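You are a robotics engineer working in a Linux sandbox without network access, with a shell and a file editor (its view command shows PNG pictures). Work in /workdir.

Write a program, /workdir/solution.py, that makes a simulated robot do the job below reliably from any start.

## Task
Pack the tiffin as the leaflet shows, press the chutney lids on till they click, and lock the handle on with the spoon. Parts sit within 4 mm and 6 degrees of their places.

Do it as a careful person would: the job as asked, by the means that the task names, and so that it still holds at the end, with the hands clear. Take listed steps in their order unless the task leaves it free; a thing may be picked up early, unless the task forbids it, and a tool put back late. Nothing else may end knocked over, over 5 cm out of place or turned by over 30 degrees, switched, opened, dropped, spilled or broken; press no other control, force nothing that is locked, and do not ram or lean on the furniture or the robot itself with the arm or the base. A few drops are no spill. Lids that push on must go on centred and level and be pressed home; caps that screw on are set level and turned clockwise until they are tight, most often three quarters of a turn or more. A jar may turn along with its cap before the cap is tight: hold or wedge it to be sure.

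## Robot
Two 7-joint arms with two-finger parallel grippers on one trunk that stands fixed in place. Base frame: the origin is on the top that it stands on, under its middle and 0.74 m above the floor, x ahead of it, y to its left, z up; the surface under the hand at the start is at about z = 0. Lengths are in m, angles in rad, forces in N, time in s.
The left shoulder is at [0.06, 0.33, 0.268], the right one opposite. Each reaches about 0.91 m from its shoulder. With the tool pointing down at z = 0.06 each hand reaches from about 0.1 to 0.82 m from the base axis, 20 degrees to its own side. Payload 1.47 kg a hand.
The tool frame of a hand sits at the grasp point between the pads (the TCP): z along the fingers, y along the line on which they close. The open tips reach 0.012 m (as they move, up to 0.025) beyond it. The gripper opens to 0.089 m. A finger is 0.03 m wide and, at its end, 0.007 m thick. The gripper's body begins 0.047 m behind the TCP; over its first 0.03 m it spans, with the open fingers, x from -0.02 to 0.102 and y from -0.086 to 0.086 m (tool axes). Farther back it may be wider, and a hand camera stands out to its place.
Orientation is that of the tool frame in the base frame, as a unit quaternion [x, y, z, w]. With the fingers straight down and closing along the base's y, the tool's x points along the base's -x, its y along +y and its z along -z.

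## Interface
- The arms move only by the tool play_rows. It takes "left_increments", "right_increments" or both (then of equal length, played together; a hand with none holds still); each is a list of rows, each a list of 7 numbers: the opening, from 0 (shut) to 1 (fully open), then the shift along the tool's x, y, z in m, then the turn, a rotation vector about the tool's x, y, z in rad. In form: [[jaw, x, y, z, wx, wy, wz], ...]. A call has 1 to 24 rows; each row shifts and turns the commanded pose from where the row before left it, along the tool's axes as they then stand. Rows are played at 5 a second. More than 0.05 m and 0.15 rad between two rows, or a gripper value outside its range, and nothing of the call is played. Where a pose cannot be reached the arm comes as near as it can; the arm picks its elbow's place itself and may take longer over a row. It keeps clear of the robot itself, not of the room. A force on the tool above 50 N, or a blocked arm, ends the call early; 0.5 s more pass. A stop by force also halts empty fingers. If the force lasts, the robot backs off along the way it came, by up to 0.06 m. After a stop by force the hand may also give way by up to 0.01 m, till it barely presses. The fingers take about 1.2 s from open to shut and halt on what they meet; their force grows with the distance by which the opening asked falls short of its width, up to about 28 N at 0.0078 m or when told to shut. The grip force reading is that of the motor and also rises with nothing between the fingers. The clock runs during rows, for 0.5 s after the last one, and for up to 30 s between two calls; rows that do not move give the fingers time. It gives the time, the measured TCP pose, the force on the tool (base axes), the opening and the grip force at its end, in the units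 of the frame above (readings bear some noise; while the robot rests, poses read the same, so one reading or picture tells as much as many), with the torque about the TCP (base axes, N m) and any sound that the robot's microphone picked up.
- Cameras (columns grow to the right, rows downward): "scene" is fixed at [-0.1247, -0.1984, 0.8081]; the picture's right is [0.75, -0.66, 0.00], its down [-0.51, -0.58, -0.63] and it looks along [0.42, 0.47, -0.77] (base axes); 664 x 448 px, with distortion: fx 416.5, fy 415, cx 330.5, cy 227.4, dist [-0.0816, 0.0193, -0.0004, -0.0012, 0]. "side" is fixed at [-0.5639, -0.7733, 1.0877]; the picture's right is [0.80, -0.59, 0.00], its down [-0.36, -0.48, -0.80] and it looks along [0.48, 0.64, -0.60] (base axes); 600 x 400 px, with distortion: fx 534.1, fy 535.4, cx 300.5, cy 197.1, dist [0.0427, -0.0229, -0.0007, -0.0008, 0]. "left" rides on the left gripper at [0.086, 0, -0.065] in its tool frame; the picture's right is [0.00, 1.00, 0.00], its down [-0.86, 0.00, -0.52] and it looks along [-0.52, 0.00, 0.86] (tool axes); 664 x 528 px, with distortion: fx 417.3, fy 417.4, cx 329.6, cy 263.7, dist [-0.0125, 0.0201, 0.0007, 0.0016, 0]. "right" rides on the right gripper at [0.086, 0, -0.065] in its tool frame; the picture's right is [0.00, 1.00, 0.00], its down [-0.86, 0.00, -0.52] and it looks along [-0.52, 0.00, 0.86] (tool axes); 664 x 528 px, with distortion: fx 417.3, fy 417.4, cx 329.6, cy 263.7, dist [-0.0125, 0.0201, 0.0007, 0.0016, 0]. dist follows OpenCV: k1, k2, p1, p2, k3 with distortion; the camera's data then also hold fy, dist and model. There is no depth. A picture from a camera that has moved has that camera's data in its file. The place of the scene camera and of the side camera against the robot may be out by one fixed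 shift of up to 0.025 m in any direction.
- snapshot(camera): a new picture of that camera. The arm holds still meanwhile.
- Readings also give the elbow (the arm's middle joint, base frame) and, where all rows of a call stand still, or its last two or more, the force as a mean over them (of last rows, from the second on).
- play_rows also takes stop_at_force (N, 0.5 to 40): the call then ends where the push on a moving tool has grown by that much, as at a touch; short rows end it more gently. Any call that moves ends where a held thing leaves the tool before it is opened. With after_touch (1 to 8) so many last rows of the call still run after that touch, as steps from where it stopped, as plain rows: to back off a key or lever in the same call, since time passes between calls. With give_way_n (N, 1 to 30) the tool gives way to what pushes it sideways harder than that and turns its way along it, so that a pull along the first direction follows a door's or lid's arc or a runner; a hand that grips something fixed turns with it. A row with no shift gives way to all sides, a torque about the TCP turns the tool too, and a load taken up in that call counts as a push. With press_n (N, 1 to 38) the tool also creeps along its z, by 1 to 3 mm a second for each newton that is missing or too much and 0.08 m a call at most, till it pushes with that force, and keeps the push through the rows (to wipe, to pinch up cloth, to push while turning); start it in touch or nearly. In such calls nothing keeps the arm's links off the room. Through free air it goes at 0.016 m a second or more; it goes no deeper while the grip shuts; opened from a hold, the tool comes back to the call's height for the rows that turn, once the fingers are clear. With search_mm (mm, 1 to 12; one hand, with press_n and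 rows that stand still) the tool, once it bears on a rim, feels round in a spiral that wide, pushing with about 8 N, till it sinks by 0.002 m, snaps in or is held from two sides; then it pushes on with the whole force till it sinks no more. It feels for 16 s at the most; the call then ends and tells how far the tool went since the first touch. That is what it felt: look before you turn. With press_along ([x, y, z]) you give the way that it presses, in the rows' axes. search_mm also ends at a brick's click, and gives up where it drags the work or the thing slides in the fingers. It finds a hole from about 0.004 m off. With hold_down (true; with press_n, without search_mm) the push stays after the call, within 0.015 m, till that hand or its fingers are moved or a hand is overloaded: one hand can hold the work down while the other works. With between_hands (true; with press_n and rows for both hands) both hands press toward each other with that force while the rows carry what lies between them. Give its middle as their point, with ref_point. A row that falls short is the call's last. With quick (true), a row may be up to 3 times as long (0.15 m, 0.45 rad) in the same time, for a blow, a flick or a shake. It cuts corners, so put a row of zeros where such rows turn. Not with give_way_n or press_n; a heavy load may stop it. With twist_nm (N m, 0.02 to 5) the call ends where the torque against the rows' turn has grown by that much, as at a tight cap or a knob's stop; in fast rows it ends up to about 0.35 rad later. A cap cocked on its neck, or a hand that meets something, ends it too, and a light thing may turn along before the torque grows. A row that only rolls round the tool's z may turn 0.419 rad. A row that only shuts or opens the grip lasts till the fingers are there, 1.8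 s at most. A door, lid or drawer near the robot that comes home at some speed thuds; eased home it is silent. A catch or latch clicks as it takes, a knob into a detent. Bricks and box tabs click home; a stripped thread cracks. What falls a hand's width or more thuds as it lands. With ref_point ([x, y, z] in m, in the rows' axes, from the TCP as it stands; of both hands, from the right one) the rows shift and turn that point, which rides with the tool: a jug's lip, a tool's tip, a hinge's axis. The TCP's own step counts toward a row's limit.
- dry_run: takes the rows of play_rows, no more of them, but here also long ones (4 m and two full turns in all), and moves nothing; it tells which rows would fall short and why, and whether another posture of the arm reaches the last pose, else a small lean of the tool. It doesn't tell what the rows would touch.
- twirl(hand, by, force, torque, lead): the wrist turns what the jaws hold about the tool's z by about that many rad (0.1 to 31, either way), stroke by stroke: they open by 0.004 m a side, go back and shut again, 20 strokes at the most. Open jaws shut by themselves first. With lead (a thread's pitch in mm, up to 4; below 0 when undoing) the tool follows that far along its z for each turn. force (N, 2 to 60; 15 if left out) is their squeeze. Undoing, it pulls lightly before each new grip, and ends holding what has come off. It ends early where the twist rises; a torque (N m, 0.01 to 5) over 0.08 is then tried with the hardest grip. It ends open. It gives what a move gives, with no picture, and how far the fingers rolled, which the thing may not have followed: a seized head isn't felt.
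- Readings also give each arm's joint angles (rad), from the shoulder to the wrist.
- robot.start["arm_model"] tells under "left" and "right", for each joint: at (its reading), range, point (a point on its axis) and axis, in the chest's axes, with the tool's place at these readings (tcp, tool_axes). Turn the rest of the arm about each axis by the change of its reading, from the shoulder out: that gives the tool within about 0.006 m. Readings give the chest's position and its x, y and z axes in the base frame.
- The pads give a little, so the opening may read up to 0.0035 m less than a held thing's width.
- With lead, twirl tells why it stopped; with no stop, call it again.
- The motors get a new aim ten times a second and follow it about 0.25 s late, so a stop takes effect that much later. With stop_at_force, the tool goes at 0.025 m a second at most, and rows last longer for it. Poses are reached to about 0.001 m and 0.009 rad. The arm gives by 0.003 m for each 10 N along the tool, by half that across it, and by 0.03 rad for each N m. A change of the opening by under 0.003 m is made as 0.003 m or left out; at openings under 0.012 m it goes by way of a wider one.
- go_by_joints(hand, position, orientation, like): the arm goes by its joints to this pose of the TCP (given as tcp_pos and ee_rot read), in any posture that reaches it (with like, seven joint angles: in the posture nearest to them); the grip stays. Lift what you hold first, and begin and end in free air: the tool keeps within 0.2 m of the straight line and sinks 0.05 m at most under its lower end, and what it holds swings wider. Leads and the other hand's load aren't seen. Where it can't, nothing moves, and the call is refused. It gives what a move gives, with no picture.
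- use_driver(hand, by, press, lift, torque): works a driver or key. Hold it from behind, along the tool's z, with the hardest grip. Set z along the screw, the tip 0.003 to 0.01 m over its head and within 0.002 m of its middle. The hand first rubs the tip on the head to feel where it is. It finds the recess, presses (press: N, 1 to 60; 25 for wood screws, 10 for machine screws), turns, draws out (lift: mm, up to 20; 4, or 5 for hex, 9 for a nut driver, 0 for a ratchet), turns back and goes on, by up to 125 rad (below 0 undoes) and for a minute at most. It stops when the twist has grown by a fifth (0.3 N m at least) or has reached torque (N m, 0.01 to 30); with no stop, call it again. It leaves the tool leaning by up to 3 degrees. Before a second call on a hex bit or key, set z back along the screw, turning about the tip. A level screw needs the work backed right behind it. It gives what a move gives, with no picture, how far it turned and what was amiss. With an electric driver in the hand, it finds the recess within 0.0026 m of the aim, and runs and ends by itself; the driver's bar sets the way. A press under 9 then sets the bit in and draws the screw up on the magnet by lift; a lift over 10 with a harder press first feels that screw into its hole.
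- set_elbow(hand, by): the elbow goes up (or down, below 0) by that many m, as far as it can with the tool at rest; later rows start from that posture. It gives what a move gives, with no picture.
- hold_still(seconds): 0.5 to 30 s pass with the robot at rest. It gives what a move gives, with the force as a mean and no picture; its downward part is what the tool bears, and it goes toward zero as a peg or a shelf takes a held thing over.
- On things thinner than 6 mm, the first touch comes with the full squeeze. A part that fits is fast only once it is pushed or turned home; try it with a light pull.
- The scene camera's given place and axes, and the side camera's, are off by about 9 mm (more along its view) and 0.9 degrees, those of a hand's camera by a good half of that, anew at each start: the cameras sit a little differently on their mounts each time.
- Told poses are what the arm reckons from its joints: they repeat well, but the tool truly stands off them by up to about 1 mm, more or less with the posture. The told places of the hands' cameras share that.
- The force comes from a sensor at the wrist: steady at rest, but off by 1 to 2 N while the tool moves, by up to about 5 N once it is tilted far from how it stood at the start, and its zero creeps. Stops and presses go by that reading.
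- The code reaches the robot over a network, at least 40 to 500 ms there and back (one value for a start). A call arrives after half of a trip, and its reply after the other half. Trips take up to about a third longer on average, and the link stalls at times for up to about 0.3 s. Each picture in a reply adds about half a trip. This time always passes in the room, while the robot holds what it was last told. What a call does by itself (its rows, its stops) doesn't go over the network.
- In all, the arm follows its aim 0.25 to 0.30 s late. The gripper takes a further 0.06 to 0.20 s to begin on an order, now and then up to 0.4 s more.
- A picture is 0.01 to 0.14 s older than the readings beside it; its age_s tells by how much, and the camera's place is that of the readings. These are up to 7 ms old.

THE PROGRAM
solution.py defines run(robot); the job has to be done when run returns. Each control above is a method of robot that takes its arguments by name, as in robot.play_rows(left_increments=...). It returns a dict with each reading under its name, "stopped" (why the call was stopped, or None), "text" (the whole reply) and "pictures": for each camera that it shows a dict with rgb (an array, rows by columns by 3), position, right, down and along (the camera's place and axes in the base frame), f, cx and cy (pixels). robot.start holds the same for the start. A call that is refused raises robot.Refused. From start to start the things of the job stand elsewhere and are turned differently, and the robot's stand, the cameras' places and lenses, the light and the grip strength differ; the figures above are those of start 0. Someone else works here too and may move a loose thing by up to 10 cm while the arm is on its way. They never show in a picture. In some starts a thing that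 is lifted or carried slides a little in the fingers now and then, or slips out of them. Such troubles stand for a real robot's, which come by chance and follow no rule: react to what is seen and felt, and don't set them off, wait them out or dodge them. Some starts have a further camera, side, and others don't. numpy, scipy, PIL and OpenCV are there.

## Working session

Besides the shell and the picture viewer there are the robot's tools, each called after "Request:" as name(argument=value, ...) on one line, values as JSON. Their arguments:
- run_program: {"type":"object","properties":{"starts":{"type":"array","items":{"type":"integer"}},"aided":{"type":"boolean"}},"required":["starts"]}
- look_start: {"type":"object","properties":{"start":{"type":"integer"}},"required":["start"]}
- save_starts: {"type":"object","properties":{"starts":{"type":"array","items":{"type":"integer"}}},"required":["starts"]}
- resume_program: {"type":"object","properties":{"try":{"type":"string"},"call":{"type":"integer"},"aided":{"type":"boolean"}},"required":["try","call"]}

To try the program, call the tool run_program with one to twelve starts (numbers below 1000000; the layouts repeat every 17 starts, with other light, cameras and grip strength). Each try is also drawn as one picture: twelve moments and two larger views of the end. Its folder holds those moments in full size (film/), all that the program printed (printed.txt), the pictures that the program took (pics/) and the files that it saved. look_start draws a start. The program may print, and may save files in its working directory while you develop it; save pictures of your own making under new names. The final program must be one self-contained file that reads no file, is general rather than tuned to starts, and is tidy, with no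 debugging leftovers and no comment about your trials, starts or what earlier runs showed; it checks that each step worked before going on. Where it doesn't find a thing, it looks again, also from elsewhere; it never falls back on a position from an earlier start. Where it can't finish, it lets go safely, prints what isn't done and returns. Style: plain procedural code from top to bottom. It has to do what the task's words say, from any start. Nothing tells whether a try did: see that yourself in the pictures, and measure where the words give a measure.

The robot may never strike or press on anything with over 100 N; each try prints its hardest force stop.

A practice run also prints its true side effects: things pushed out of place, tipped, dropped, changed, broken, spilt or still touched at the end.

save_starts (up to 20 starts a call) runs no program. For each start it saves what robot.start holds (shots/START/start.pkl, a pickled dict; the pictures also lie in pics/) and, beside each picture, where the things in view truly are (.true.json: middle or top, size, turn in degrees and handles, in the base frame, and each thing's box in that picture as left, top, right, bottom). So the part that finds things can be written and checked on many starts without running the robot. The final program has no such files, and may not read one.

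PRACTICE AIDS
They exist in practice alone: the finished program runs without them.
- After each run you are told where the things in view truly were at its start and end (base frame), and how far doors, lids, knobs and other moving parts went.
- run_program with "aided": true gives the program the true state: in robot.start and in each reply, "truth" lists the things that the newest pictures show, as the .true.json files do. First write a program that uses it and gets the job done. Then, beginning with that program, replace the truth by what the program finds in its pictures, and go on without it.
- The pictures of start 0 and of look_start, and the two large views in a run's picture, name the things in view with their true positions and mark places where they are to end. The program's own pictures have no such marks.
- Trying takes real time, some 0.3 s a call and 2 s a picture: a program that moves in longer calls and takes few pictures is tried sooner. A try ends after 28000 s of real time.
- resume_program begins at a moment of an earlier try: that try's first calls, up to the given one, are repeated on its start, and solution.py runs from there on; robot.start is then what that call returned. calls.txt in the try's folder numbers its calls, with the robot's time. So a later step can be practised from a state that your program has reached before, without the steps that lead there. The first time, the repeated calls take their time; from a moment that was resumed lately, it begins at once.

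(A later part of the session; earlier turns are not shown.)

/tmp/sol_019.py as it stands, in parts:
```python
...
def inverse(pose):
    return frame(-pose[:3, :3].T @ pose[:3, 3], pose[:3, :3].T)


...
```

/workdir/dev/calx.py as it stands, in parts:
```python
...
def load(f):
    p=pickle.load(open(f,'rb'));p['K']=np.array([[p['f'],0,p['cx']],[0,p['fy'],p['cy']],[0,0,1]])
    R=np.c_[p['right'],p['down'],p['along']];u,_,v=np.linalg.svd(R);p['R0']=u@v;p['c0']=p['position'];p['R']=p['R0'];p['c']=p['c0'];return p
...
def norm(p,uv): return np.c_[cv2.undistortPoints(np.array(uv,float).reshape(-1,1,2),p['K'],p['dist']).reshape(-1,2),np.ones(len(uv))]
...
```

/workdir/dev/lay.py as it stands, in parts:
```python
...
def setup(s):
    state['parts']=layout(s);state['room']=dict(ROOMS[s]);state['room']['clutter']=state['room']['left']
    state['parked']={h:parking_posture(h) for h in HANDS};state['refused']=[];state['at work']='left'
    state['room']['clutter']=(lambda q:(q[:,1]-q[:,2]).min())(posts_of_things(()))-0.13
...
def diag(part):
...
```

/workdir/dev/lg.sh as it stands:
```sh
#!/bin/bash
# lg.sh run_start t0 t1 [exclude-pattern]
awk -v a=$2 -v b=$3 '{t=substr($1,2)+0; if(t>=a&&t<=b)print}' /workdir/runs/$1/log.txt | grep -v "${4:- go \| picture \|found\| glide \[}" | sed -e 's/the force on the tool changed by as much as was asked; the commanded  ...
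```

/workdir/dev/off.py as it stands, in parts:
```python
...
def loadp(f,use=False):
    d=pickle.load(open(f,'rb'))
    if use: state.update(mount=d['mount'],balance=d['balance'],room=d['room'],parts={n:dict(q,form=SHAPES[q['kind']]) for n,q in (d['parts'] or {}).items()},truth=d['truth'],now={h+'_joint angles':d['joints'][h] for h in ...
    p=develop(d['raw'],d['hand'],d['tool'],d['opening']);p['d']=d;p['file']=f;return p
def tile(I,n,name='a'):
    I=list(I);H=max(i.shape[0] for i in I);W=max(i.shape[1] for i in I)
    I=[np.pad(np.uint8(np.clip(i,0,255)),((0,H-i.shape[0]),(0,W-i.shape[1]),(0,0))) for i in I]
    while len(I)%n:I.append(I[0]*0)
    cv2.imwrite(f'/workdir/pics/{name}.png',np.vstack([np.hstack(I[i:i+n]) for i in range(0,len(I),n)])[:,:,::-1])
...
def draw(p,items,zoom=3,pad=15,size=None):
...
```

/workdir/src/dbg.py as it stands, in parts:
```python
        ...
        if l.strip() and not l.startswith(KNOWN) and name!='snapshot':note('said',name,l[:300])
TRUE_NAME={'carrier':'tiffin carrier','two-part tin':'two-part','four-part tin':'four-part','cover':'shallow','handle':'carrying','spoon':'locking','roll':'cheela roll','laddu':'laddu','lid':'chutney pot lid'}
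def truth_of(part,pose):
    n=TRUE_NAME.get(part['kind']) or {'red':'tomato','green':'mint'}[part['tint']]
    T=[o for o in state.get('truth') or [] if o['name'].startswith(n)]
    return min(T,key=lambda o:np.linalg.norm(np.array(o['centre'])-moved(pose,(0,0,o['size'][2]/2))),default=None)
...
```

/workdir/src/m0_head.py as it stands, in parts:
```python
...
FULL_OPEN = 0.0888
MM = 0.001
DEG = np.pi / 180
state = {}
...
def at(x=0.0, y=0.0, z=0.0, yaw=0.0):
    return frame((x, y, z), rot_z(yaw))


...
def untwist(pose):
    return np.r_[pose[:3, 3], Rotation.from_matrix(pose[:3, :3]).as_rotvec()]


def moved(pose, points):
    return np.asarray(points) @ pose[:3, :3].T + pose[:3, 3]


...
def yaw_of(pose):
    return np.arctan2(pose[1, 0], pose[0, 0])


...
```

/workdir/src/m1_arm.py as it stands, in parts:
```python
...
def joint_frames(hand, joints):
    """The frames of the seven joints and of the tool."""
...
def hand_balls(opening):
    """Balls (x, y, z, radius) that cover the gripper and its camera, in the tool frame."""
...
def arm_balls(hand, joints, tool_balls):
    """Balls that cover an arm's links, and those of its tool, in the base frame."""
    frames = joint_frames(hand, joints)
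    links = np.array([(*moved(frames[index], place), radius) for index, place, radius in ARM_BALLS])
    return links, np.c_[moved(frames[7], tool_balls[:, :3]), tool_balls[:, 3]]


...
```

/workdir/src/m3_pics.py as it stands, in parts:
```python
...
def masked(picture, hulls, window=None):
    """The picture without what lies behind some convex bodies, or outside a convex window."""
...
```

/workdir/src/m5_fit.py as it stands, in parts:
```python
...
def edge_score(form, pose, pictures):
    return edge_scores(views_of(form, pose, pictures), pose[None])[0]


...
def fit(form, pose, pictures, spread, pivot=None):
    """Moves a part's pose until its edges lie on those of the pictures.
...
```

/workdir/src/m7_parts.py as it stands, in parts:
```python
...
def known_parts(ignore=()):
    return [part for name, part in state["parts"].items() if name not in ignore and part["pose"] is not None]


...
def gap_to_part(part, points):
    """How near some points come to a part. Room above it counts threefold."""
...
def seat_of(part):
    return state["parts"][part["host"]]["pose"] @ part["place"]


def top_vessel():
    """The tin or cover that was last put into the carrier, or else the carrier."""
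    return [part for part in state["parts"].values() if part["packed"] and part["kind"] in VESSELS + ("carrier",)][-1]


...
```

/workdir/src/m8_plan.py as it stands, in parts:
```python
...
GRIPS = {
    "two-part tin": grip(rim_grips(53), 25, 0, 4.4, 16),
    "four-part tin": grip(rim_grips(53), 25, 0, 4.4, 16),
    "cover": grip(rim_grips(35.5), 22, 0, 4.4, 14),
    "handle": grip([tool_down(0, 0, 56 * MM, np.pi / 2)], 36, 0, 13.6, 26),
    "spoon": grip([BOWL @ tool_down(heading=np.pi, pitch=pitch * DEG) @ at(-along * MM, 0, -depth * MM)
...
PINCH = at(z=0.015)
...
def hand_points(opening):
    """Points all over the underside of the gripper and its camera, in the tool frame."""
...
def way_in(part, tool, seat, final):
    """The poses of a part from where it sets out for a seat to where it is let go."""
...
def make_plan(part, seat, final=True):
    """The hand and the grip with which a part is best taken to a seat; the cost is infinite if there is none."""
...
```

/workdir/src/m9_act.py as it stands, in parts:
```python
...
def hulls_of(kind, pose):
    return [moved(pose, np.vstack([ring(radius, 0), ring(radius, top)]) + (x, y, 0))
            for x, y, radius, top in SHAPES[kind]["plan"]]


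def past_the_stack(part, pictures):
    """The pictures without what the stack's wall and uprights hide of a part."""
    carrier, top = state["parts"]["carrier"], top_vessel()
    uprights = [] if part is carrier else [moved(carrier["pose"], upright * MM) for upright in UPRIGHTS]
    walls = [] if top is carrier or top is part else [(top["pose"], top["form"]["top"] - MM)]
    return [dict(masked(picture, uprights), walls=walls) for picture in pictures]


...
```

```bash
cd /workdir; dev/lg.sh 025_start20 1190 1276 " go \| picture \|route\| glide \[\|said"; dev/lg.sh 025_start20 1440 1521 " go \| picture \|route\| glide \[\|said\|pot\|lid";  dev/lg.sh 025_start20 1740 1802 " go \| picture \|route\| glide \[\|said\|pot\|lid"; grep mount runs/025_start2*/log.txt | cut -c1-140
```

```text
[1191.9] track carrier 0.67 moved [ 0.1 0.1 -0.1 -0. -0. -1.2] true [-0.6 0.2 1.7] y-0.6 t0/0 inspect
[1191.9] track middle tin 0.93 moved [ 0. -0.1 -0.1 0. 0. 1.7] true [-0.7 0.6 0.3] y0.5 t0/0 inspect
[1191.9] track red lid 0.83 moved [ 0.1 -0. 0. -0. 0. -0. ] true None inspect
[1191.9] track green lid 0.76 moved [ 2. -2.1 0.1 -0. -0. -0. ] true [-0.6 0.4 0.2] y0.0 t0/0 inspect
[1191.9] ! green lid r seen [0. 0. 0.] true [ 1.4 -1.6 -0. ] y0.0 t0/0
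[1191.9] plan green lid inf None None None False
[1191.9] ! no way green lid
[1191.9] ! green lid r seen [0. 0. 0.] true [ 1.4 -1.6 -0. ] y0.0 t0/0
[1191.9] plan upper tin 1.2 left [-0.1017 -0.2958 0. 2.2979 0. 1.1395 -1.7361] [ 0.8357 -0.1274 0. 2.1345 -0. 1.1345 2.4701] False
[1210.0] track carrier 0.75 moved [-1.3 0.5 1.1 0. 0. -9.4] true [ 0.7 -0.3 0.6] y-0.1 t0/0 inspect
[1210.0] track middle tin 0.93 moved [-0.3 0. -0.8 -0. -0. 9. ] true [ 0.9 0.1 -0. ] y0.5 t0/0 inspect
[1210.0] track red lid 0.85 moved [-0.1 -0. -0.2 0. -0. -0. ] true None inspect
[1210.0] track green lid 0.79 moved [ 0.4 -0.1 -0.2 -0. -0. -0. ] true [0.5 0. 0.1] y0.0 t0/0 inspect
[1210.0] plan upper tin 0.9 left [-0.1017 -0.2958 0. 2.2979 0. 1.1395 -1.7361] [ 0.8338 -0.1282 0. 2.1353 -0. 1.1345 2.4588] False
[1233.3] track upper tin 0.82 moved [-0.2 -0.8 0. -0. -0. -2.3] true [-1.1 0.3 0.3] y-0.2 t0/0 pick upper tin
[1248.5] grip 0.0 0.0049 4.2 [-0.1 -0.1 -0.6]
[1268.4] hold upper tin 0.81 0.45 off grip [-2.5 1. 0.1 3.6 23.5 11.9] slid [ 1.9 2. -1.6 14.1 25.1 14.4] true [ 0.1 -0.4 -0.9] y1.1 t1/0 0.0049
[1268.4] track carrier 0.63 moved [-0.2 0.1 -0. -0. 0. -3.9] true [ 0.9 -0.4 0.6] y0.1 t0/0 hold upper tin
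[1274.7] glide stop [ 0.6 0.8 57.7] [-0.4 1.1 -1.8]
[1274.7] lowered upper tin [0. 0.] 73.7 at [0.5 0.6] lead [-0.1 -0.2] [-0.4 1.1 -1.8] [0.01, -0.12, -0.06]
[1445.3] ! search middle tin 0 0.62 [0.2984 0.0001 0.0482] [-1.1 0.3 -0.2] y0.1 t0/0
[1456.2] track carrier 0.74 moved [-1. 0.1 -0.2 0. 0. -3.8] true [0.9 0.2 0.6] y-0.3 t0/0 inspect
[1456.2] track middle tin 0.94 moved [ 1.2 -0.2 -0.2 -0. -0. 3.3] true [ 0.9 -0.2 0.1] y0.1 t0/0 inspect
[1456.2] ! upper tin l seen [-383.1 184.2 -91.8] true [-384.1 182.1 -92. ] y5.0 t0/0
[1456.2] plan upper tin 0.9 left [-0.1111 -0.2909 0. 2.2935 -0. 1.139 -1.6417] [ 0.842 -0.0919 0. 2.0969 -0. 1.1366 2.3663] False
[1479.0] track upper tin 0.81 moved [-0.3 -0.3 -0. 0. 0. -3. ] true [-0.8 0.1 -0. ] y-0.1 t0/0 pick upper tin
[1494.7] grip 0.0 0.0049 3.0 [ 0. -0.1 -0.4]
[1514.1] track carrier 0.63 moved [-0.2 0.1 -0. -0. 0. -2.9] true [1.1 0.1 0.6] y-0.2 t0/0 hold upper tin
[1520.6] lowered upper tin [0. 0.] 70.5 at [0.5 0.6] lead [ 0.1 -0.2] [ 0. 1.2 -1.6] [0.04, -0.15, -0.06]
[1757.5] track upper tin 0.82 moved [-0.4 -0.2 -0. 0. 0. -4.2] true [-0.8 0.6 -0.2] y0.2 t0/0 pick upper tin
[1772.7] grip 0.0 0.0049 2.9 [-0.4 -0.4 0. ]
[1792.1] track carrier 0.44 moved [ 2.6 1.6 0. 0. -0. 13.7] true [ 1.8 -0.2 1.2] y-2.9 t0/0 hold upper tin
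[1801.1] SHOVED tiffin carrier [1. 3. 0.] play_rows
[1801.1] lowered upper tin [0. 0.] 39.8 at [0.8 1.3] lead [0.2 0.1] [ 0.6 -0.5 -1.1] [0.12, -0.16, 0.02]
runs/025_start20/log.txt:[95.0]  mount left [-2.07 -0.2   4.35 -2.83  0.7   5.91] 15 88 1230 2.455294246977188
runs/025_start20/log.txt:[165.1]  mount right [  1.91   0.95   0.82  -6.16 -10.36  -1.71] 15 88 1247 1.2165168534532083
runs/025_start21/log.txt:[106.5]  mount left [-2.5   3.33  4.42 -5.12  0.17 -4.05] 15 100 2819 0.8187468506163972
runs/025_start21/log.txt:[176.8]  mount right [ -1.75   4.28 -13.66   0.64   2.43  -8.5 ] 15 92 2020 0.9546579742723011
runs/025_start22/log.txt:[92.0]  mount left [-1.99  2.62  8.55  4.8  -4.62  8.42] 15 97 1779 4.220853399551534
runs/025_start22/log.txt:[156.5]  mount right [ -1.89   1.75  -5.16 -10.03   6.5   -6.41] 15 94 1604 1.2039780646186626
runs/025_start24/log.txt:[87.8]  mount left [-3.72 -3.97 -1.64 -7.95 -6.2  -4.13] 15 80 1258 0.9460297310945335
runs/025_start24/log.txt:[147.6]  mount right [-0.98  1.22  0.87 -2.11 -0.42  1.44] 15 93 1352 1.4228081045123717
runs/025_start27/log.txt:[108.0]  mount left [-2.92  2.29 -9.51 -0.07  6.33 -7.86] 15 91 1586 1.2883747121045133
runs/025_start27/log.txt:[203.6]  mount right [ 6.62  0.09 -5.85 -5.13  2.25 -5.58] 15 103 1999 1.2870633505907627
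```

```bash
cd /workdir; for r in runs/023_* runs/025_start{17,20,22,24}; do echo -n "$r: "; grep -h "grip 0.0 \|grip 0.03[48]\|grip 0.018" $r/log.txt | awk '{printf "%.1f/%.1f/%s  ", $3*1000,$4*1000,$5}'; echo; done; grep -n "" runs/025_start20/calls.txt | awk '{print}' | grep " 12[34][0-9]\.[0-9]" | cut -c1-170 | head -14
```

```text
runs/023_start17: 0.0/4.8/5.7  0.0/4.3/4.0  34.5/34.8/0.0  34.5/38.4/9.6  34.5/38.4/9.9  38.0/45.1/19.4  38.0/45.1/19.3  38.0/45.6/19.8  0.0/4.3/3.7  
runs/023_start18: 0.0/4.3/26.1  0.0/4.3/26.5  34.5/38.4/13.6  34.5/38.4/12.9  38.0/44.8/27.3  38.0/45.2/27.3  38.0/45.2/27.5  0.0/4.3/26.5  0.0/4.8/26.2  0.0/13.6/18.1  18.0/27.6/27.0  
runs/023_start19: 0.0/4.3/26.4  0.0/4.3/26.6  34.5/37.9/9.3  34.5/38.4/9.1  38.0/45.1/15.5  38.0/44.9/15.5  0.0/4.3/26.1  0.0/4.3/26.1  0.0/13.7/18.3  18.0/27.6/27.1  18.0/26.9/25.9  
runs/023_start20: 0.0/4.3/3.9  0.0/4.9/3.8  34.5/38.3/8.6  34.5/38.9/8.2  38.0/45.5/19.7  38.0/44.8/20.4  0.0/4.9/4.1  
runs/023_start21: 0.0/4.3/25.8  0.0/4.3/25.8  
runs/023_start22: 0.0/4.5/6.2  
runs/025_start17: 0.0/4.8/5.6  
runs/025_start20: 0.0/4.3/2.7  0.0/4.3/6.0  34.5/38.3/7.9  34.5/38.9/8.0  38.0/45.2/19.2  38.0/45.2/19.6  38.0/44.8/19.7  0.0/4.9/4.2  0.0/4.9/3.0  0.0/4.9/2.9  0.0/4.3/4.3  0.0/13.7/14.1  18.0/27.5/19.6  
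runs/025_start22: 0.0/4.5/26.0  0.0/4.5/25.8  34.5/38.1/12.5  34.5/38.1/13.3  38.0/45.6/27.1  38.0/45.6/27.5  0.0/4.5/26.9  0.0/4.5/26.0  
runs/025_start24: 0.0/4.5/26.8  0.0/4.5/25.5  34.5/38.4/10.0  34.5/38.1/11.3  38.0/45.3/27.7  38.0/45.3/27.4  0.0/4.5/26.4  
606:606 1230.6 s play_rows
607:607 1232.0 s play_rows
608:608 1233.3 s hold_still
609:609 1233.5 s snapshot
610:610 1235.4 s play_rows
611:611 1239.0 s play_rows
612:612 1240.8 s play_rows
613:613 1242.2 s play_rows
614:614 1248.5 s play_rows
615:615 1249.6 s play_rows
```

```bash
cd /workdir; grep -h "SHOVED\|found\|room\|None" runs/025_start27/log.txt | sed -e 's/  */ /g' | cut -c1-150 | head -32; cat dev/lay.py dev/t_lay.py | cut -c1-220
```

```text
[1.1] go left [-0.86 -0.42 0.22 2.18 0.09 1.37 2.6 ] 0.025 None
[5.3] go left [-0.86 -0.42 0.22 2.18 0.09 1.37 1.56] 0.021 None
[9.5] go left [-0.86 -0.42 0.22 2.18 0.09 1.37 0.52] 0.05 None
[13.7] go left [-0.86 -0.42 0.22 2.18 0.09 1.37 -0.52] 0.047 None
[17.9] go left [-0.86 -0.42 0.22 2.18 0.09 1.37 -1.56] 0.019 None
[22.1] go left [-0.86 -0.42 0.22 2.18 0.09 1.37 -2.6 ] 0.066 None
[25.6] go right [ 0.77 0.06 0.07 1.62 -0. 1.47 -2.6 ] 0.014 None
[29.8] go right [ 0.77 0.06 0.07 1.62 -0. 1.47 -1.56] 0.008 None
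[34.0] go right [ 0.77 0.06 0.07 1.62 -0. 1.47 -0.52] 0.005 None
[38.2] go right [ 0.77 0.06 0.07 1.62 -0. 1.47 0.52] 0.008 None
[42.4] go right [ 0.77 0.06 0.07 1.62 -0. 1.47 1.56] 0.017 None
[46.6] go right [ 0.77 0.06 0.07 1.62 -0. 1.47 2.6 ] 0.025 None
[48.0] room [np.float64(0.684), np.float64(0.8520000000000015), [(np.float64(0.5), np.float64(-0.904), np.float64(-0.2039999999999994)), (np.float64(0
[51.4] go right [-0.5 -0.06 0.45 1.88 -0. 1.18 2.22] 0.12 None
[54.1] go right [-1.8 -0.18 0.85 2.15 0. 0.89 1.83] 0.074 None
[57.2] go right [-1.9 0.4 0.7 1.25 0. 1.5 0. ] 0.064 None
[63.2] go left [-1.35 -0.28 -0. 2.25 -0. 1.17 1.79] 0.015 None
[70.6] go left [ 0.37 -0.4 -1.47 1.98 0. 1.22 -2.1 ] 0.024 None
[74.5] go left [ 0.71 0.34 -1.21 1.6 0. 1.39 -2.55] 0.079 None
[80.5] go left [ 0.27 -0.37 -0.65 2.39 0. 0.81 0.12] 0.003 None
[85.1] go left [ 0.93 -0.08 -1.51 1.78 0. 1.67 1.51] 0.068 None
[89.9] go left [-0.65 -1.25 -0.14 2.77 -0.13 1.62 1.39] 0.013 None
[96.7] SHOVED tiffin carrier [-8. 67. 0.] go_by_joints
[96.7] go left [ 0.77 -1.25 -0.42 2.76 0. 1.56 -1.96] 0.002 None
[101.8] go left [-0.44 0.3 0.85 1.46 -0. 1.7 -0.08] 0.039 None
[106.6] go left [-0.05 -0.37 0.5 2.42 0. 0.77 1.47] 0.003 None
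[114.0] go left [-1.9 0.24 1.18 1.37 0. 1.5 0. ] 0.073 None
[116.8] go right [-0.4 -0.31 0.38 1.98 -0.01 1.48 -0.99] 0.026 None
[119.6] go right [ 1.14 -1.03 0. 2.71 0. 1.46 -2. ] 0.008 None
[128.0] go right [-0.48 -0.31 1.26 2.01 -0. 1.5 2.79] 0.016 None
[132.0] go right [-1.3 0.31 1.4 1.66 0. 1.52 2.18] 0.01 None
[135.2] go right [-1.26 0.31 1.38 1.59 0. 1.58 2.19] 0.007 None
exec(open('dev/off.py').read())
import json
def layout(s):
    T={}
    for k in (s,s+17,s+34):
        for f in glob.glob(f'shots/{k}/pics/*.true.json'):
            d=json.load(open(f));d=d if isinstance(d,list) else d.get('things',d.get('truth'))
            for o in d:
                if not any(o['name']==q['name'] and np.hypot(o['centre'][0]-q['centre'][0],o['centre'][1]-q['centre'][1])<0.02 for q in T.values()):T[len(T)]=o
    K={'tiffin carrier':('carrier','steel'),'two-part':('two-part tin','steel'),'four-part':('four-part tin','steel'),'shallow':('cover','steel'),'carrying':('handle','steel'),'locking':('spoon','steel'),'cheela roll':('
    parts={n:dict(name=n,kind=k,tint=t,form=SHAPES[k],host=h,place=at(*np.array(pl)*MM),pose=None,packed=k=='carrier') for n,k,t,h,pl in LEAFLET}
    for o in T.values():
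        k=[v for n,v in K.items() if o['name'].startswith(n)][0]
        w=[p for p in parts.values() if p['pose'] is None and p['kind']==k[0] and k[1] in(None,p['tint'])]
        if w:w[0]['pose']=at(*o['centre'][:2],o['foot_top_z'][0],o['yaw']*DEG)
    return parts
ROOMS=pickle.load(open('dev/rooms.pkl','rb'))
def setup(s):
    state['parts']=layout(s);state['room']=dict(ROOMS[s]);state['room']['clutter']=state['room']['left']
    state['parked']={h:parking_posture(h) for h in HANDS};state['refused']=[];state['at work']='left'
    state['room']['clutter']=(lambda q:(q[:,1]-q[:,2]).min())(posts_of_things(()))-0.13
def why(hand,joints,tool_balls,around):
    links, tool = arm_balls(hand, joints, tool_balls)
    balls = np.vstack([links[2:], tool]);x, y, z, radius = balls.T
    room, posts = state["room"], around[1]
    G={'front':room["front"] - x,'left':room["left"] - y,'clutter':np.maximum(y - room["clutter"], z - 0.19)}
    for i,(foot, low, high) in enumerate(room["leaflets"]):G[f'leaf{i}']=np.maximum.reduce([low - y, y - high, z - 0.28, 0.875 * (foot - x) + 0.484 * z])
    if len(posts):G['posts']=np.maximum(np.hypot(x - posts[:, :1], y - posts[:, 1:2]) - posts[:, 2:3], z - posts[:, 3:]).min(0)
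    o=[((g-radius).min(),k,int((g-radius).argmin())) for k,g in G.items()]+[(.6*gap_between(balls, around[0]),'other',0),(gap_between(balls[1:],TRUNK_BALLS),'trunk',0),(.6*(gap_between(balls[5:], links[:3])+.008),'own',0
    return min(o)
def diag(part):
    def ba(hand,wrist,options,tool_balls,ignore):
        r=best_approach(hand,wrist,options,tool_balls,ignore,99)
        if r[0]<np.inf:return f'ok{r[0]:.1f}'
        if min(o[0] for o in options)==np.inf:return 'crowded'
        around = surroundings(hand, ignore, state["parked"][OTHER[hand]]);B=[(-9,'ik',0)]
        for c,t,tools in options:
            if c==np.inf:continue
            for sw in wrist[0]:
                J=[joints_for(hand,T,sw,wrist[1]) for T in tools]
                if any(j is None for j in J):continue
                B.append(min(why(hand,j,tool_balls,around if i==0 else (around[0],around[1][:0]))+(i,) for i,j in enumerate(J)))
        b=max(B);return 'ik' if b[0]==-9 else f'{b[1]}#{b[2]}@{b[3]}:{b[0]*1000:.0f}'
    st=grips_of(part)
    for tool in st['tools'][:1]:
        picks, places = pick_options(part, tool), place_options(part, tool, seat_of(part), True)
        laden = np.vstack([hand_balls(st["width"]), part_balls(part['name'], inverse(tool))])
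        print('     ',part['name'],part['pose'][:2,3].round(2),' | '.join(f"{h[0]}{i} {ba(h,w,picks,hand_balls(st['wide']),())}>{ba(h,w,places,laden,(part['name'],))}" for h in HANDS for i,w in enumerate(STANCES)))
exec(open('dev/lay.py').read())
import time
state['chance']=np.random.default_rng(0)
for s in map(int,sys.argv[1:]):
    setup(s);t0=time.time()
    for p in state['parts'].values():
        if p['pose'] is None:p['skip']=True
    choose_spoon_side();out=[]
    for part in list(state['parts'].values())[1:]:
        for k in range(2):
            if part.get('skip'):out.append('?');break
            plan=make_plan(part,seat_of(part));tag=''
            if plan['cost']==np.inf:diag(part);plan=plan_relay(part);tag='R'
            if plan['cost']==np.inf:out.append(part['name']+':INF');break
            h=state['at work']=plan['hand'];tb=np.vstack([hand_balls(GRIPS[part['kind']]['width']),part_balls(part['name'],inverse(plan['tool']))])
            r=find_route(h,plan['over_part'],plan['over_seat'],tb,surroundings(h,(part['name'],),state['parked'][OTHER[h]]),part['kind']!='spoon')
            out.append(f"{tag}{h[0]}{STANCES.index(stance_of(h,plan['over_part'])) or ''}:{plan['cost']:.1f}/{len(r) if r else 'NOROUTE'}")
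            if not tag:break
            part['pose']=plan['spot']
        part['pose']=seat_of(part);part['packed']=True
    print(s,round(time.time()-t0),'s',' '.join(out),flush=True)
```

View /workdir/runs/025_start27/film.png

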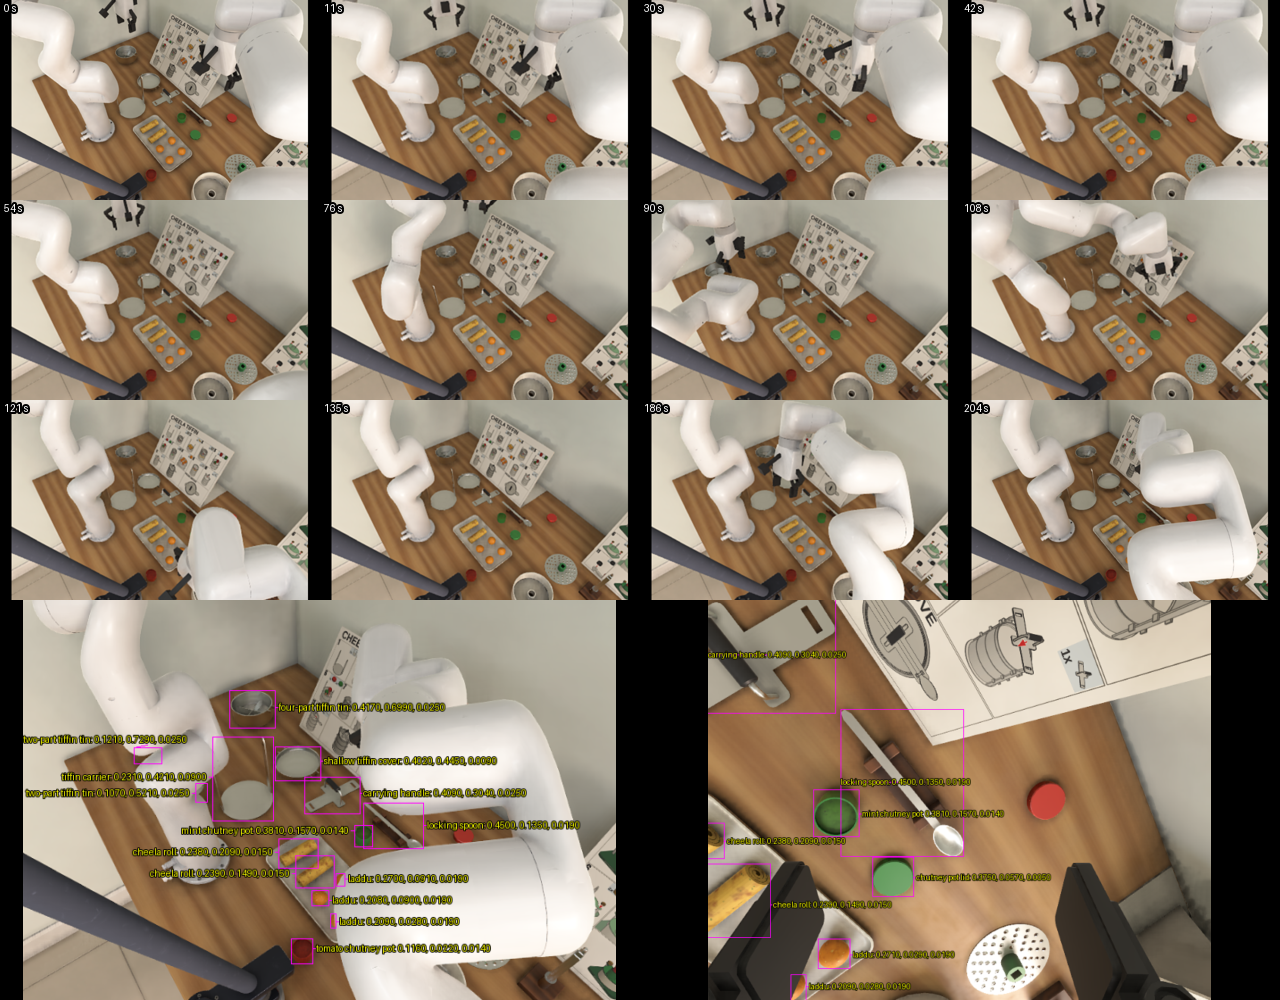

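```bash
cd /workdir; grep -h "found" runs/025_start27/log.txt | sed -e 's/  */ /g' | cut -c1-90 | grep "carrier\|tin"; cat > /tmp/t.py <<'EOF'
exec(open('dev/lay.py').read())
a=np.array([-0.65,-1.25,-0.14,2.77,-0.13,1.62,1.39]);b=np.array([0.77,-1.25,-0.42,2.76,0.,1.56,-1.96])
for s in np.linspace(0,1,6):
    l,t=arm_balls('left',a+(b-a)*s,hand_balls(FULL_OPEN));B=np.vstack([l[2:],t]);i=(B[:,2]-B[:,3]).argmin();print(round(s,1),B[i].round(3),joint_frames('left',a+(b-a)*s)[7][:3,3].round(3))
state['chance']=np.random.default_rng(0)
for c in (None,(0.231,0.421,-10)):
    setup(10)
    if c: state['parts']['carrier']['pose']=at(c[0],c[1],0,c[2]*DEG)
    for n in ('lower tin','middle tin'):
        p=state['parts'][n];print(n,make_plan(p,seat_of(p))['cost']);diag(p)
EOF
python3 /tmp/t.py
```

```text
[203.6] found lower tin 0.86 [0.1072 0.5212 0.0001] 87.5
[203.6] found upper tin 0.83 [ 0.4172 0.6987 -0.0001] 121.7
[203.6] found middle tin 0.8 [ 0.1206 0.7295 -0.0003] 76.4
[203.6] found carrier 0.46 [0.0609 0.3286 0.0004] 0.5
0.0 [0.194 0.483 0.25  0.006] [0.158 0.452 0.256]
0.2 [0.153 0.444 0.246 0.006] [0.192 0.417 0.256]
0.4 [0.196 0.416 0.243 0.006] [0.215 0.373 0.257]
0.6 [0.247 0.363 0.243 0.006] [0.223 0.324 0.258]
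0.8 [0.264 0.277 0.249 0.006] [0.216 0.274 0.26 ]
1.0 [0.176 0.27  0.246 0.006] [0.195 0.229 0.263]Traceback (most recent call last):
  File "/tmp/t.py", line 7, in <module>
    setup(10)
    ~~~~~^^^^
  File "<string>", line 19, in setup
KeyError: 10
```

```bash
cd /workdir; grep -h "lowered\|SHOVED tiff\|leant\|FAILED\|thud" runs/025_start22/log.txt | grep -v "roll\|laddu" | sed -e 's/  */ /g' -e 's/lowered//' -e 's/chutney pot//' -e 's/play_rows//' -e 's/\] \[[-0-9., ]*,[^]]*\]$/]/' -e 's/lead \[[^]]*\]//' | cut -c1-110 | head -52; dev/lg.sh 025_start22 2228 2310 " go \| picture \|route\| glide \[\|said\|pot\|lid\|laddu"; grep "track carrier" runs/025_start22/log.txt | awk '{t=$1; gsub(/[][]/," "); if ($11>25||$11<-25) print t,$4,$6,$7,$11}'
```

```text
[233.5] said  the left upper arm leant on something, up to 4 N
[236.1] said go_by_joints the left upper arm leant on something, up to 5 N
[265.8]  lower tin [0. 0.] 1.1 at [0.1 0.1]  [ 0.6 -0.3 -0.5]
[778.6]  middle tin [0. 0.] -0.3 at [ 0. -0.4]  [-0.7 -0.3 -0.2]
[879.6]  red pot [0. 0.] -0.4 at [0.2 0. ]  [ 0.8 -0.3 0.3]
[962.5]  green pot [0. 0.] -0.2 at [-0.2 0.1]  [ 0.8 -0.5 -0.1]
[1038.2]  red lid [0. 0.] 7.2 at [0.3 0.1]  [ 0.6 -0.2 0. ]
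[1043.1]  red lid [1. 0.] 7.9 at [1. 0.5]  [ 0.2 -0.5 -0.1]
[1048.3]  red lid [-0.2 1. ] 7.0 at [-0.8 1.1]  [ 0.6 -0.5 -0.6]
[1055.2]  red lid [-0.9 -0.4] 2.2 at [-0.4 -0.3]  [0.7 0. 0.1]
[1163.6]  green lid [0. 0.] 2.2 at [-0.3 -0.1]  [ 0.5 -0.2 0.2]
[1277.4]  upper tin [0. 0.] 81.3 at [ 0.7 -0.5]  [-0.5 0. -0.8]
[1281.7]  upper tin [1. 0.] 81.5 at [ 1.3 -0.6]  [-0.8 -0.2 -0.8]
[1297.0]  upper tin [-0.2 1. ] 3.6 at [-0. 0.7]  [-0.5 -0.2 -1. ]
[1299.9] SHOVED tiffin carrier [-1. -2. 0.] 
[1302.0]  upper tin [-0.9 -0.4] 5.2 at [-0.6 -0.6]  [0. 0. 0.1]
[1307.7]  upper tin [ 0.6 -0.8] 3.4 at [ 0.4 -0.5]  [-0.3 -0.3 -1.8]
[1311.9]  upper tin [0.6 0.8] 6.7 at [0.7 0.9]  [-0.4 -0.5 -1.5]
[1318.2]  upper tin [-0.9 0.4] 3.1 at [-0.7 0.7]  [-0.1 -0.5 -0.6]
[1322.7]  upper tin [-0.2 -1. ] 4.6 at [-0.2 -0.6]  [-0.5 -0.1 -1.5]
[1327.9]  upper tin [2. 0.] 6.8 at [2.3 0.7]  [-0.6 -0.8 -0.3]
[1329.9] SHOVED tiffin carrier [1. 2. 0.] 
[1334.3]  upper tin [0.8 1.8] 2.9 at [1. 1.9]  [ 0. -0.5 -0.8]
[1339.5]  upper tin [-1.3 1.5] 2.8 at [-1.3 1.5]  [ 0. -0.8 -0.7]
[1708.8] said go_by_joints heard: thud
[2276.9]  cover [0. 0.] 31.8 at [ 0.5 -0. ]  [-0.6 0.3 0.2]
[2281.3]  cover [1. 0.] 29.5 at [1.6 0.3]  [-0.6 0.1 0.3]
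[2285.6] SHOVED tiffin carrier [-2. -1. 0.] 
[2285.6]  cover [-0.2 1. ] 30.1 at [0.1 0.6]  [-0.7 0. -0.7]
[2290.1]  cover [-0.9 -0.4] 26.8 at [-0.5 -0.4]  [-0.3 -0.3 0. ]
[2295.3]  cover [ 0.6 -0.8] 16.6 at [ 1.2 -0.9]  [ 0.2 -0.2 1.2]
[2303.4]  cover [0.6 0.8] 7.9 at [0.8 0.8]  [-0.2 -0.4 1.4]
[2305.6]  cover [-0.9 0.4] 16.7 at [-0.2 0.3]  [-0.4 -0.7 0. ]
[2315.1]  cover [-0.2 -1. ] 4.0 at [-0.7 -1.5]  [0.7 0.7 1.4]
[2317.3]  cover [2. 0.] 13.3 at [ 0.1 -1.5]  [1.8 1.2 1. ]
[2318.3] SHOVED tiffin carrier [0. 2. 0.] 
[2319.2] SHOVED tiffin carrier [-1. 2. 0.] 
[2323.7]  cover [0.8 1.8] 9.4 at [1. 2.1]  [-0.3 -0.4 1.2]
[2324.7] SHOVED tiffin carrier [0. 2. 0.] 
[2325.9]  cover [-1.3 1.5] 18.3 at [0.7 1.8]  [-0.4 -1.3 0.2]
[2329.9] SHOVED tiffin carrier [ 2. -2. 0.] 
[2337.7]  cover [-1.9 -0.6] -4.3 at [-2.6 -0.4]  [0. 0. 2.]
[2244.2] track cover 0.84 moved [ 0.1 -0.3 0. -0. -0. 2.7] true [ 0.3 -0.1 -0.2] y-0.5 t0/0 pick cover
[2254.4] grip 0.0 0.0045 26.0 [-0.7 0.1 -0.2]
[2271.4] track carrier 0.59 moved [-0.2 0.1 0. 0. -0. 8.3] true [0.6 0.6 1. ] y-0.2 t0/0 hold cover
[2276.9] lowered cover [0. 0.] 31.8 at [ 0.5 -0. ] lead [-0.1 -0.1] [-0.6 0.3 0.2] [0.08, -0.04, -0.02]
[2281.3] lowered cover [1. 0.] 29.5 at [1.6 0.3] lead [ 0.3 -0.5] [-0.6 0.1 0.3] [0.08, -0.05, -0.01]
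[2285.6] SHOVED tiffin carrier [-2. -1. 0.] play_rows
[2285.6] lowered cover [-0.2 1. ] 30.1 at [0.1 0.6] lead [0.1 0.1] [-0.7 0. -0.7] [0.03, -0.12, 0.0]
[2290.1] lowered cover [-0.9 -0.4] 26.8 at [-0.5 -0.4] lead [ 0. -0.4] [-0.3 -0.3 0. ] [0.08, -0.09, 0.04]
[2295.3] lowered cover [ 0.6 -0.8] 16.6 at [ 1.2 -0.9] lead [-0.1 -0.4] [ 0.2 -0.2 1.2] [0.11, 0.03, 0.01]
[2303.4] lowered cover [0.6 0.8] 7.9 at [0.8 0.8] lead [-0.7 -0.6] [-0.2 -0.4 1.4] [0.12, 0.0, 0.0]
[2305.6] lowered cover [-0.9 0.4] 16.7 at [-0.2 0.3] lead [-0.7 -0.6] [-0.4 -0.7 0. ] [-0.06, -0.07, 0.09]
```

```bash
cd /workdir; cat > /tmp/t.py <<'EOF'
import pickle,glob
R=pickle.load(open('dev/rooms.pkl','rb'))
R[7]=pickle.load(open(sorted(glob.glob('runs/025_start24/p*.pkl'))[-1],'rb'))['room']
R[10]=pickle.load(open(sorted(glob.glob('runs/025_start27/p*.pkl'))[-1],'rb'))['room']
pickle.dump(R,open('dev/rooms.pkl','wb'));print(sorted(R))
exec(open('dev/lay.py').read())
state['chance']=np.random.default_rng(0)
p=loadp(sorted(glob.glob('runs/025_start17/p*.pkl'))[-1],True);state.update(parked=p['d']['parked'],refused=[]);state['at work']='left'
q=state['parts']['second roll'];diag(q)
for tool in GRIPS['roll']['tools']:
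    pts=moved(way_in(q,tool,seat_of(q),True)[-1]@tool,hand_points(0.031))
    print([(o['name'],round(gap_to_part(o,pts)*1000,1)) for o in known_parts() if o['packed']])
EOF
python3 /tmp/t.py; nproc; timeout 550 python3 dev/t_lay.py 10 | cut -c1-330
```

```text
[0, 1, 2, 3, 4, 5, 6, 7, 8, 9, 10, 11, 12, 13, 14, 15, 16]
      second roll [0.24 0.24] l0 crowded>ik | l1 crowded>ok3.2 | l2 crowded>ok3.2 | l3 crowded>ok3.2 | l4 crowded>ok3.2 | r0 crowded>ik | r1 crowded>ik | r2 crowded>ik | r3 crowded>ik | r4 crowded>ik
[('carrier', np.float64(4.9)), ('lower tin', np.float64(3.3)), ('first roll', np.float64(1.5))]
[('carrier', np.float64(-1.1)), ('lower tin', np.float64(3.3)), ('first roll', np.float64(1.5))]
[('carrier', np.float64(5.0)), ('lower tin', np.float64(3.3)), ('first roll', np.float64(1.5))]
2
10 7 s l3:2.7/1 l1:4.9/2 l3:5.9/2 l:1.5/1 l:2.6/2 l3:2.9/1 l:1.8/1 ? l:0.8/1 l:2.4/2 l3:4.4/1 l:3.4/1 l:3.2/1 l:1.3/1 l:0.7/1 l:1.1/1
```

```bash
cd /workdir; cat > dev/t_hold.py <<'EOF'
exec(open('dev/off.py').read())
import re
def holds(pattern,runs):
    for r in runs:
        for l in open(r+'/log.txt'):
            m=re.search(r'picture (\d+) \w+ hold (%s)'%pattern,l)
            if m: yield r,int(m.group(1)),m.group(2)
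def guess_tool(part,p):
    o=truth_of(part,p['tool']);c=np.array(o['centre'])
    best=min(((np.linalg.norm(moved(p['tool']@inverse(t),(0,0,o['size'][2]/2))-c)+abs((o['yaw']-yaw_of(p['tool']@inverse(t))/DEG+90)%180-90)*0.001,i) for i,t in enumerate(GRIPS[part['kind']]['tools'])))
    return GRIPS[part['kind']]['tools'][best[1]],o
if __name__=='__main__' and sys.argv[0].endswith('t_hold.py'):
    I=[]
    for r,n,name in holds('upper tin|cover',['runs/025_start22']):
        p=loadp(f'{r}/p{n:03d}.pkl',True);part=state['parts'][name];tool,o=guess_tool(part,p)
        I.append(draw(p,[(part['kind'],p['tool']@inverse(tool)),('carrier',state['parts']['carrier']['pose'])],size=700))
        if len(I)==2:break
    tile(I,2)
EOF
python3 dev/t_hold.py
```

```text
(no output)
```

View /workdir/pics/a.png

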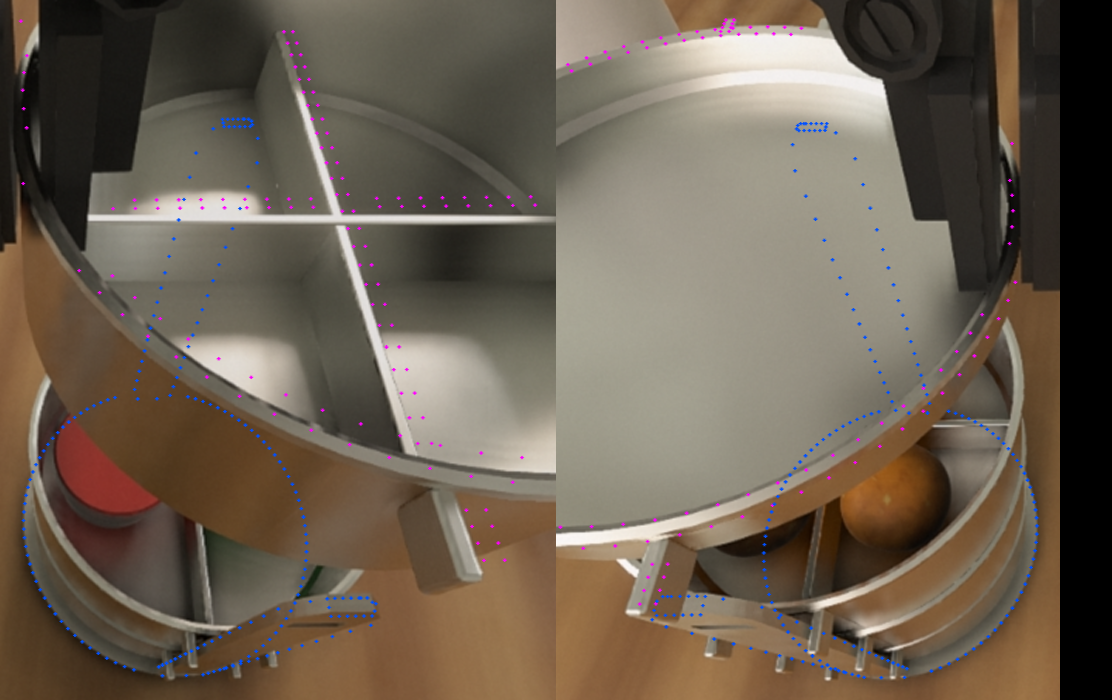

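```bash
cd /workdir; cat > /tmp/t.py <<'EOF'
exec(open('dev/t_hold.py').read())
rows=[]
for r,n,name in holds(r'\w+ tin|cover',sorted(glob.glob('runs/02[35]_*'))):
    p=loadp(f'{r}/p{n:03d}.pkl',True);part=state['parts'][name];c=state['parts']['carrier']
    if truth_of(part,p['tool']) is None or truth_of(c,c['pose']) is None: continue
    tool,o=guess_tool(part,p);oc=truth_of(c,c['pose']);form=part['form'];T=p['tool'];plan=T@inverse(tool)
    mid=(0,0,o['size'][2]/2);ax=c['pose'][:3,:3]
    s=np.sign(ax[:,0]@T[:3,0]);sy=np.sign(ax[:,1]@(T[:3,3]-plan[:3,3]));S=np.array([s,sy,1])
    true=(np.array(o['centre'])-np.r_[oc['centre'][:2],0])@ax
    if np.linalg.norm(np.array(o['centre'])-moved(plan,mid))>0.02:continue
    A=(moved(plan,mid)-c['pose'][:3,3])@ax
    piv=T@PINCH;piv[:3,3]=moved(plan,(0,0,tool[2,3]-0.015))
    seen=fit(form,plan,[p],np.array([1,0.7,1,0,0,0])*MM+np.array([0,0,0,1,2,1.5])*DEG,piv)
    past=[masked(p,hulls_of(part['kind'],seen))]
    cs=fit(c['form'],c['pose'],past_the_stack(c,past),(MM,MM,0,0,0,0.3*DEG))
    top=top_vessel();ts=fit(top['form'],top['pose'],past_the_stack(top,past),(MM,MM,0,0,0,0.3*DEG))
    B=(moved(seen,mid)-cs[:3,3])@ax;C=(moved(seen,mid)-c['pose'][:3,3])@ax;D=(moved(plan,mid)-cs[:3,3])@ax
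    rot=untwist(inverse(plan)@seen)[3:]/DEG*np.array([sy,s,1])
    e=[(true-X)*S*1000 for X in (A,B,C,D)];rows.append(np.ravel(e))
    print(r[5:8],r[-2:],name[:3],p['hand'][0],*(x.round(1) for x in e[:2]),e[2][:2].round(1),e[3][:2].round(1),'rot',rot.round(1),'t',o['tilt'],round(edge_score(form,seen,[p]),2))
rows=np.array(rows);print(np.median(rows,0).round(2));print((1.48*np.median(abs(rows-np.median(rows,0)),0)).round(2))
EOF
python3 /tmp/t.py | sed -e 's/  */ /g'
```

```text
023 17 low l [-0.1 -0.6 -1.3] [-0.9 -0.4 0.5] [-0.8 -0.6] [-0.2 -0.4] rot [ 0.4 -1.1 0.5] t 1 0.84
023 17 mid l [-0.1 0.5 -1.6] [-0.7 1.1 0.3] [-0.7 0.8] [-0.1 0.8] rot [ 0.8 -0.7 0.3] t 1 0.7
023 17 upp l [-0.1 0.3 -1. ] [-0.2 -0.2 -0.3] [ 0.1 -0.5] [-0.4 0.5] rot [ 1. 0.4 -0.1] t 1 0.88
023 18 low l [1. 0.8 1.1] [1.4 0.9 0.7] [1.9 1. ] [0.5 0.8] rot [ 0.3 0.5 -0.2] t 1 0.72
023 18 mid l [-1. 0.1 0.7] [0.2 0.7 1.6] [0.4 0.2] [-1.2 0.6] rot [ 0.1 -0.5 0.3] t 0 0.73
023 18 mid l [-1.8 -0.3 0.4] [1.1 0.8 1.1] [-0.4 -0.3] [-0.3 0.8] rot [ 0.1 -0.5 0.3] t 0 0.74
023 18 upp l [-0.1 -0.2 0.3] [ 0.4 -0.5 0.1] [ 0.8 -0.8] [-0.5 0.2] rot [ 0.4 -0.2 0.9] t 0 0.84
023 18 cov l [-1.1 1.3 -0.4] [-0.5 0.9 -0.1] [-0.2 0.8] [-1.4 1.5] rot [0.1 0.3 0.9] t 1 0.73
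023 19 low l [-0.5 -0.2 -0.9] [-0.7 -0. -0. ] [-0.7 -0.1] [-0.5 -0.1] rot [-0.4 1.5 0.3] t 1 0.68
023 19 mid l [ 0.5 -1.3 -0.8] [-0.1 -0.3 -0.2] [-0.4 -1.2] [ 0.8 -0.4] rot [-0.5 -0.2 0. ] t 0 0.83
023 19 upp l [-0. -0.6 -1.8] [-1.4 -1. -0.1] [-0.9 -0.9] [-0.5 -0.7] rot [-0.7 -0.3 0.2] t 0 0.89
023 19 cov l [ 0.7 -0.2 -2.2] [ 0.2 -0.2 -0.3] [ 0.4 -0.2] [ 0.6 -0.2] rot [-0.1 -0.5 -0.6] t 1 0.62
023 20 low l [ 0.3 -0.3 -2. ] [-1.6 -1.9 -1.1] [-1.7 -1.8] [ 0.5 -0.4] rot [ 1.4 -0. -0.7] t 1 0.8
023 20 mid r [-0.3 -0.4 -0.4] [-0.1 -0.3 0.3] [ 0.5 -0.5] [-0.9 -0.3] rot [0.8 0.5 1.4] t 1 0.86
023 20 upp l [ 0.8 0.3 -0.4] [0.6 0.7 0.1] [0.7 0.5] [0.7 0.6] rot [0.3 0.2 1.1] t 1 0.8
023 21 low l [ 1.1 -2.2 1. ] [ 1.5 -1.4 0.4] [ 1.3 -1.5] [ 1.2 -2.1] rot [-0.8 -0.6 -0.1] t 0 0.74
023 21 mid l [ 0. 0.4 -0.8] [1.7 0.1 0.5] [ 1.6 -0.3] [0.1 0.8] rot [-0.1 2.1 0.2] t 0 0.79
023 21 mid l [-5. -2.4 -0. ] [-9.5 -3.5 0.7] [-5.4 -3.1] [-9.1 -2.8] rot [ 0.1 -2.2 -0.3] t 6 0.72
023 22 low r [-0.5 -0.5 -0.2] [ 0.3 -0.6 1.3] [ 0.6 -0.6] [-0.9 -0.5] rot [-0.1 2.7 -0.2] t 2 0.84
025 17 low l [-0.2 -0.4 -1.3] [-0.8 -0.7 0.2] [-0.2 -0.8] [-0.7 -0.3] rot [ 0.6 -0.2 1.1] t 1 0.84
025 20 low r [-1.3 -0.6 -0.4] [-0.8 -1. 0.6] [-0.3 -1.2] [-1.8 -0.3] rot [0.8 0.6 1. ] t 1 0.85
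025 20 mid l [-1.4 -0.2 -1.6] [-1.3 0.2 -0. ] [-1.5 -0.1] [-1.2 0.2] rot [ 0.7 0.1 -0.5] t 1 0.65
025 20 upp l [ 0.6 -0. -1. ] [0. 0. 0.3] [-0.1 -0.1] [0.7 0.1] rot [0.9 0.4 1.7] t 1 0.83
025 20 upp l [ 3.2 -4.7 4.5] [ 4.7 -5.4 1.9] [ 3.7 -4. ] [ 4.2 -6. ] rot [-2. 5.4 -1. ] t 15 0.53
025 20 upp l [ 0.5 -0.2 -0.8] [-0.1 0. -0.3] [-0.2 -0.1] [ 0.6 -0.1] rot [1. 0.6 1.5] t 1 0.86
025 20 upp l [-8.2 -0.4 8.4] [-11.7 -1.5 8.8] [-7.8 -2. ] [-12.1 0.1] rot [-0.2 2.8 -0.9] t 47 0.14
025 20 upp l [ 4.3 -1.4 -0.5] [-0.1 0.8 -0.1] [ 3.2 -1.3] [0.9 0.6] rot [1. 0.2 1.3] t 1 0.85
025 20 cov r [-0.6 -0.2 -2.9] [ 0. -0.2 -0.4] [ 0.3 -0.8] [-0.9 0.4] rot [ 2.7 -0.1 -0.1] t 3 0.66
025 21 low r [-0.3 -0.1 0.5] [0. 0.5 0.3] [-0.1 0.6] [-0.2 -0.2] rot [-0.3 0.3 -0.2] t 0 0.76
025 22 low r [-0.3 -0.7 -0.1] [ 1. -0.4 1. ] [ 1.3 -0.5] [-0.6 -0.6] rot [-0.4 2. 0.6] t 2 0.83
025 22 mid l [-0.5 0. -0.1] [-1.5 0.5 -0.2] [-1.2 0.5] [-0.9 0.1] rot [ 0.3 -0.6 -0.7] t 0 0.67
025 22 upp l [-0.3 -0.1 -4.1] [-2.1 -0.5 -1.3] [-1.6 -0.6] [-0.7 -0. ] rot [ 0.8 -0.3 -0.4] t 0 0.73
025 22 cov l [-0.6 -0.8 -0.5] [-0.4 0.1 -0.3] [-0.1 -0. ] [-0.9 -0.6] rot [ 0.7 0. -0.6] t 1 0.65
025 24 low r [ 0.4 -1.4 -1.4] [-0.4 -0.9 -0.9] [-0.2 -1.1] [ 0.3 -1.2] rot [-0. -1.3 -0.2] t 0 0.81
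025 24 mid l [ 0. -0.2 0.3] [-0.2 0.6 0.5] [-0.1 0.5] [-0.1 -0.1] rot [-0.5 0. 0. ] t 0 0.63
025 24 upp l [ 0.3 0.2 -5.3] [-2. 0.2 -2.7] [-2.1 0.6] [ 0.3 -0.2] rot [-0.1 -1.4 -1.1] t 1 0.6
[-0.11 -0.22 -0.5 -0.16 -0.23 0.17 -0.18 -0.46 0.17 -0.34 -0.08 -0.5 ]
[0.73 0.47 1.15 0.89 0.86 0.59 1. 0.84 0.59 0.88 0.57 1.15]
```

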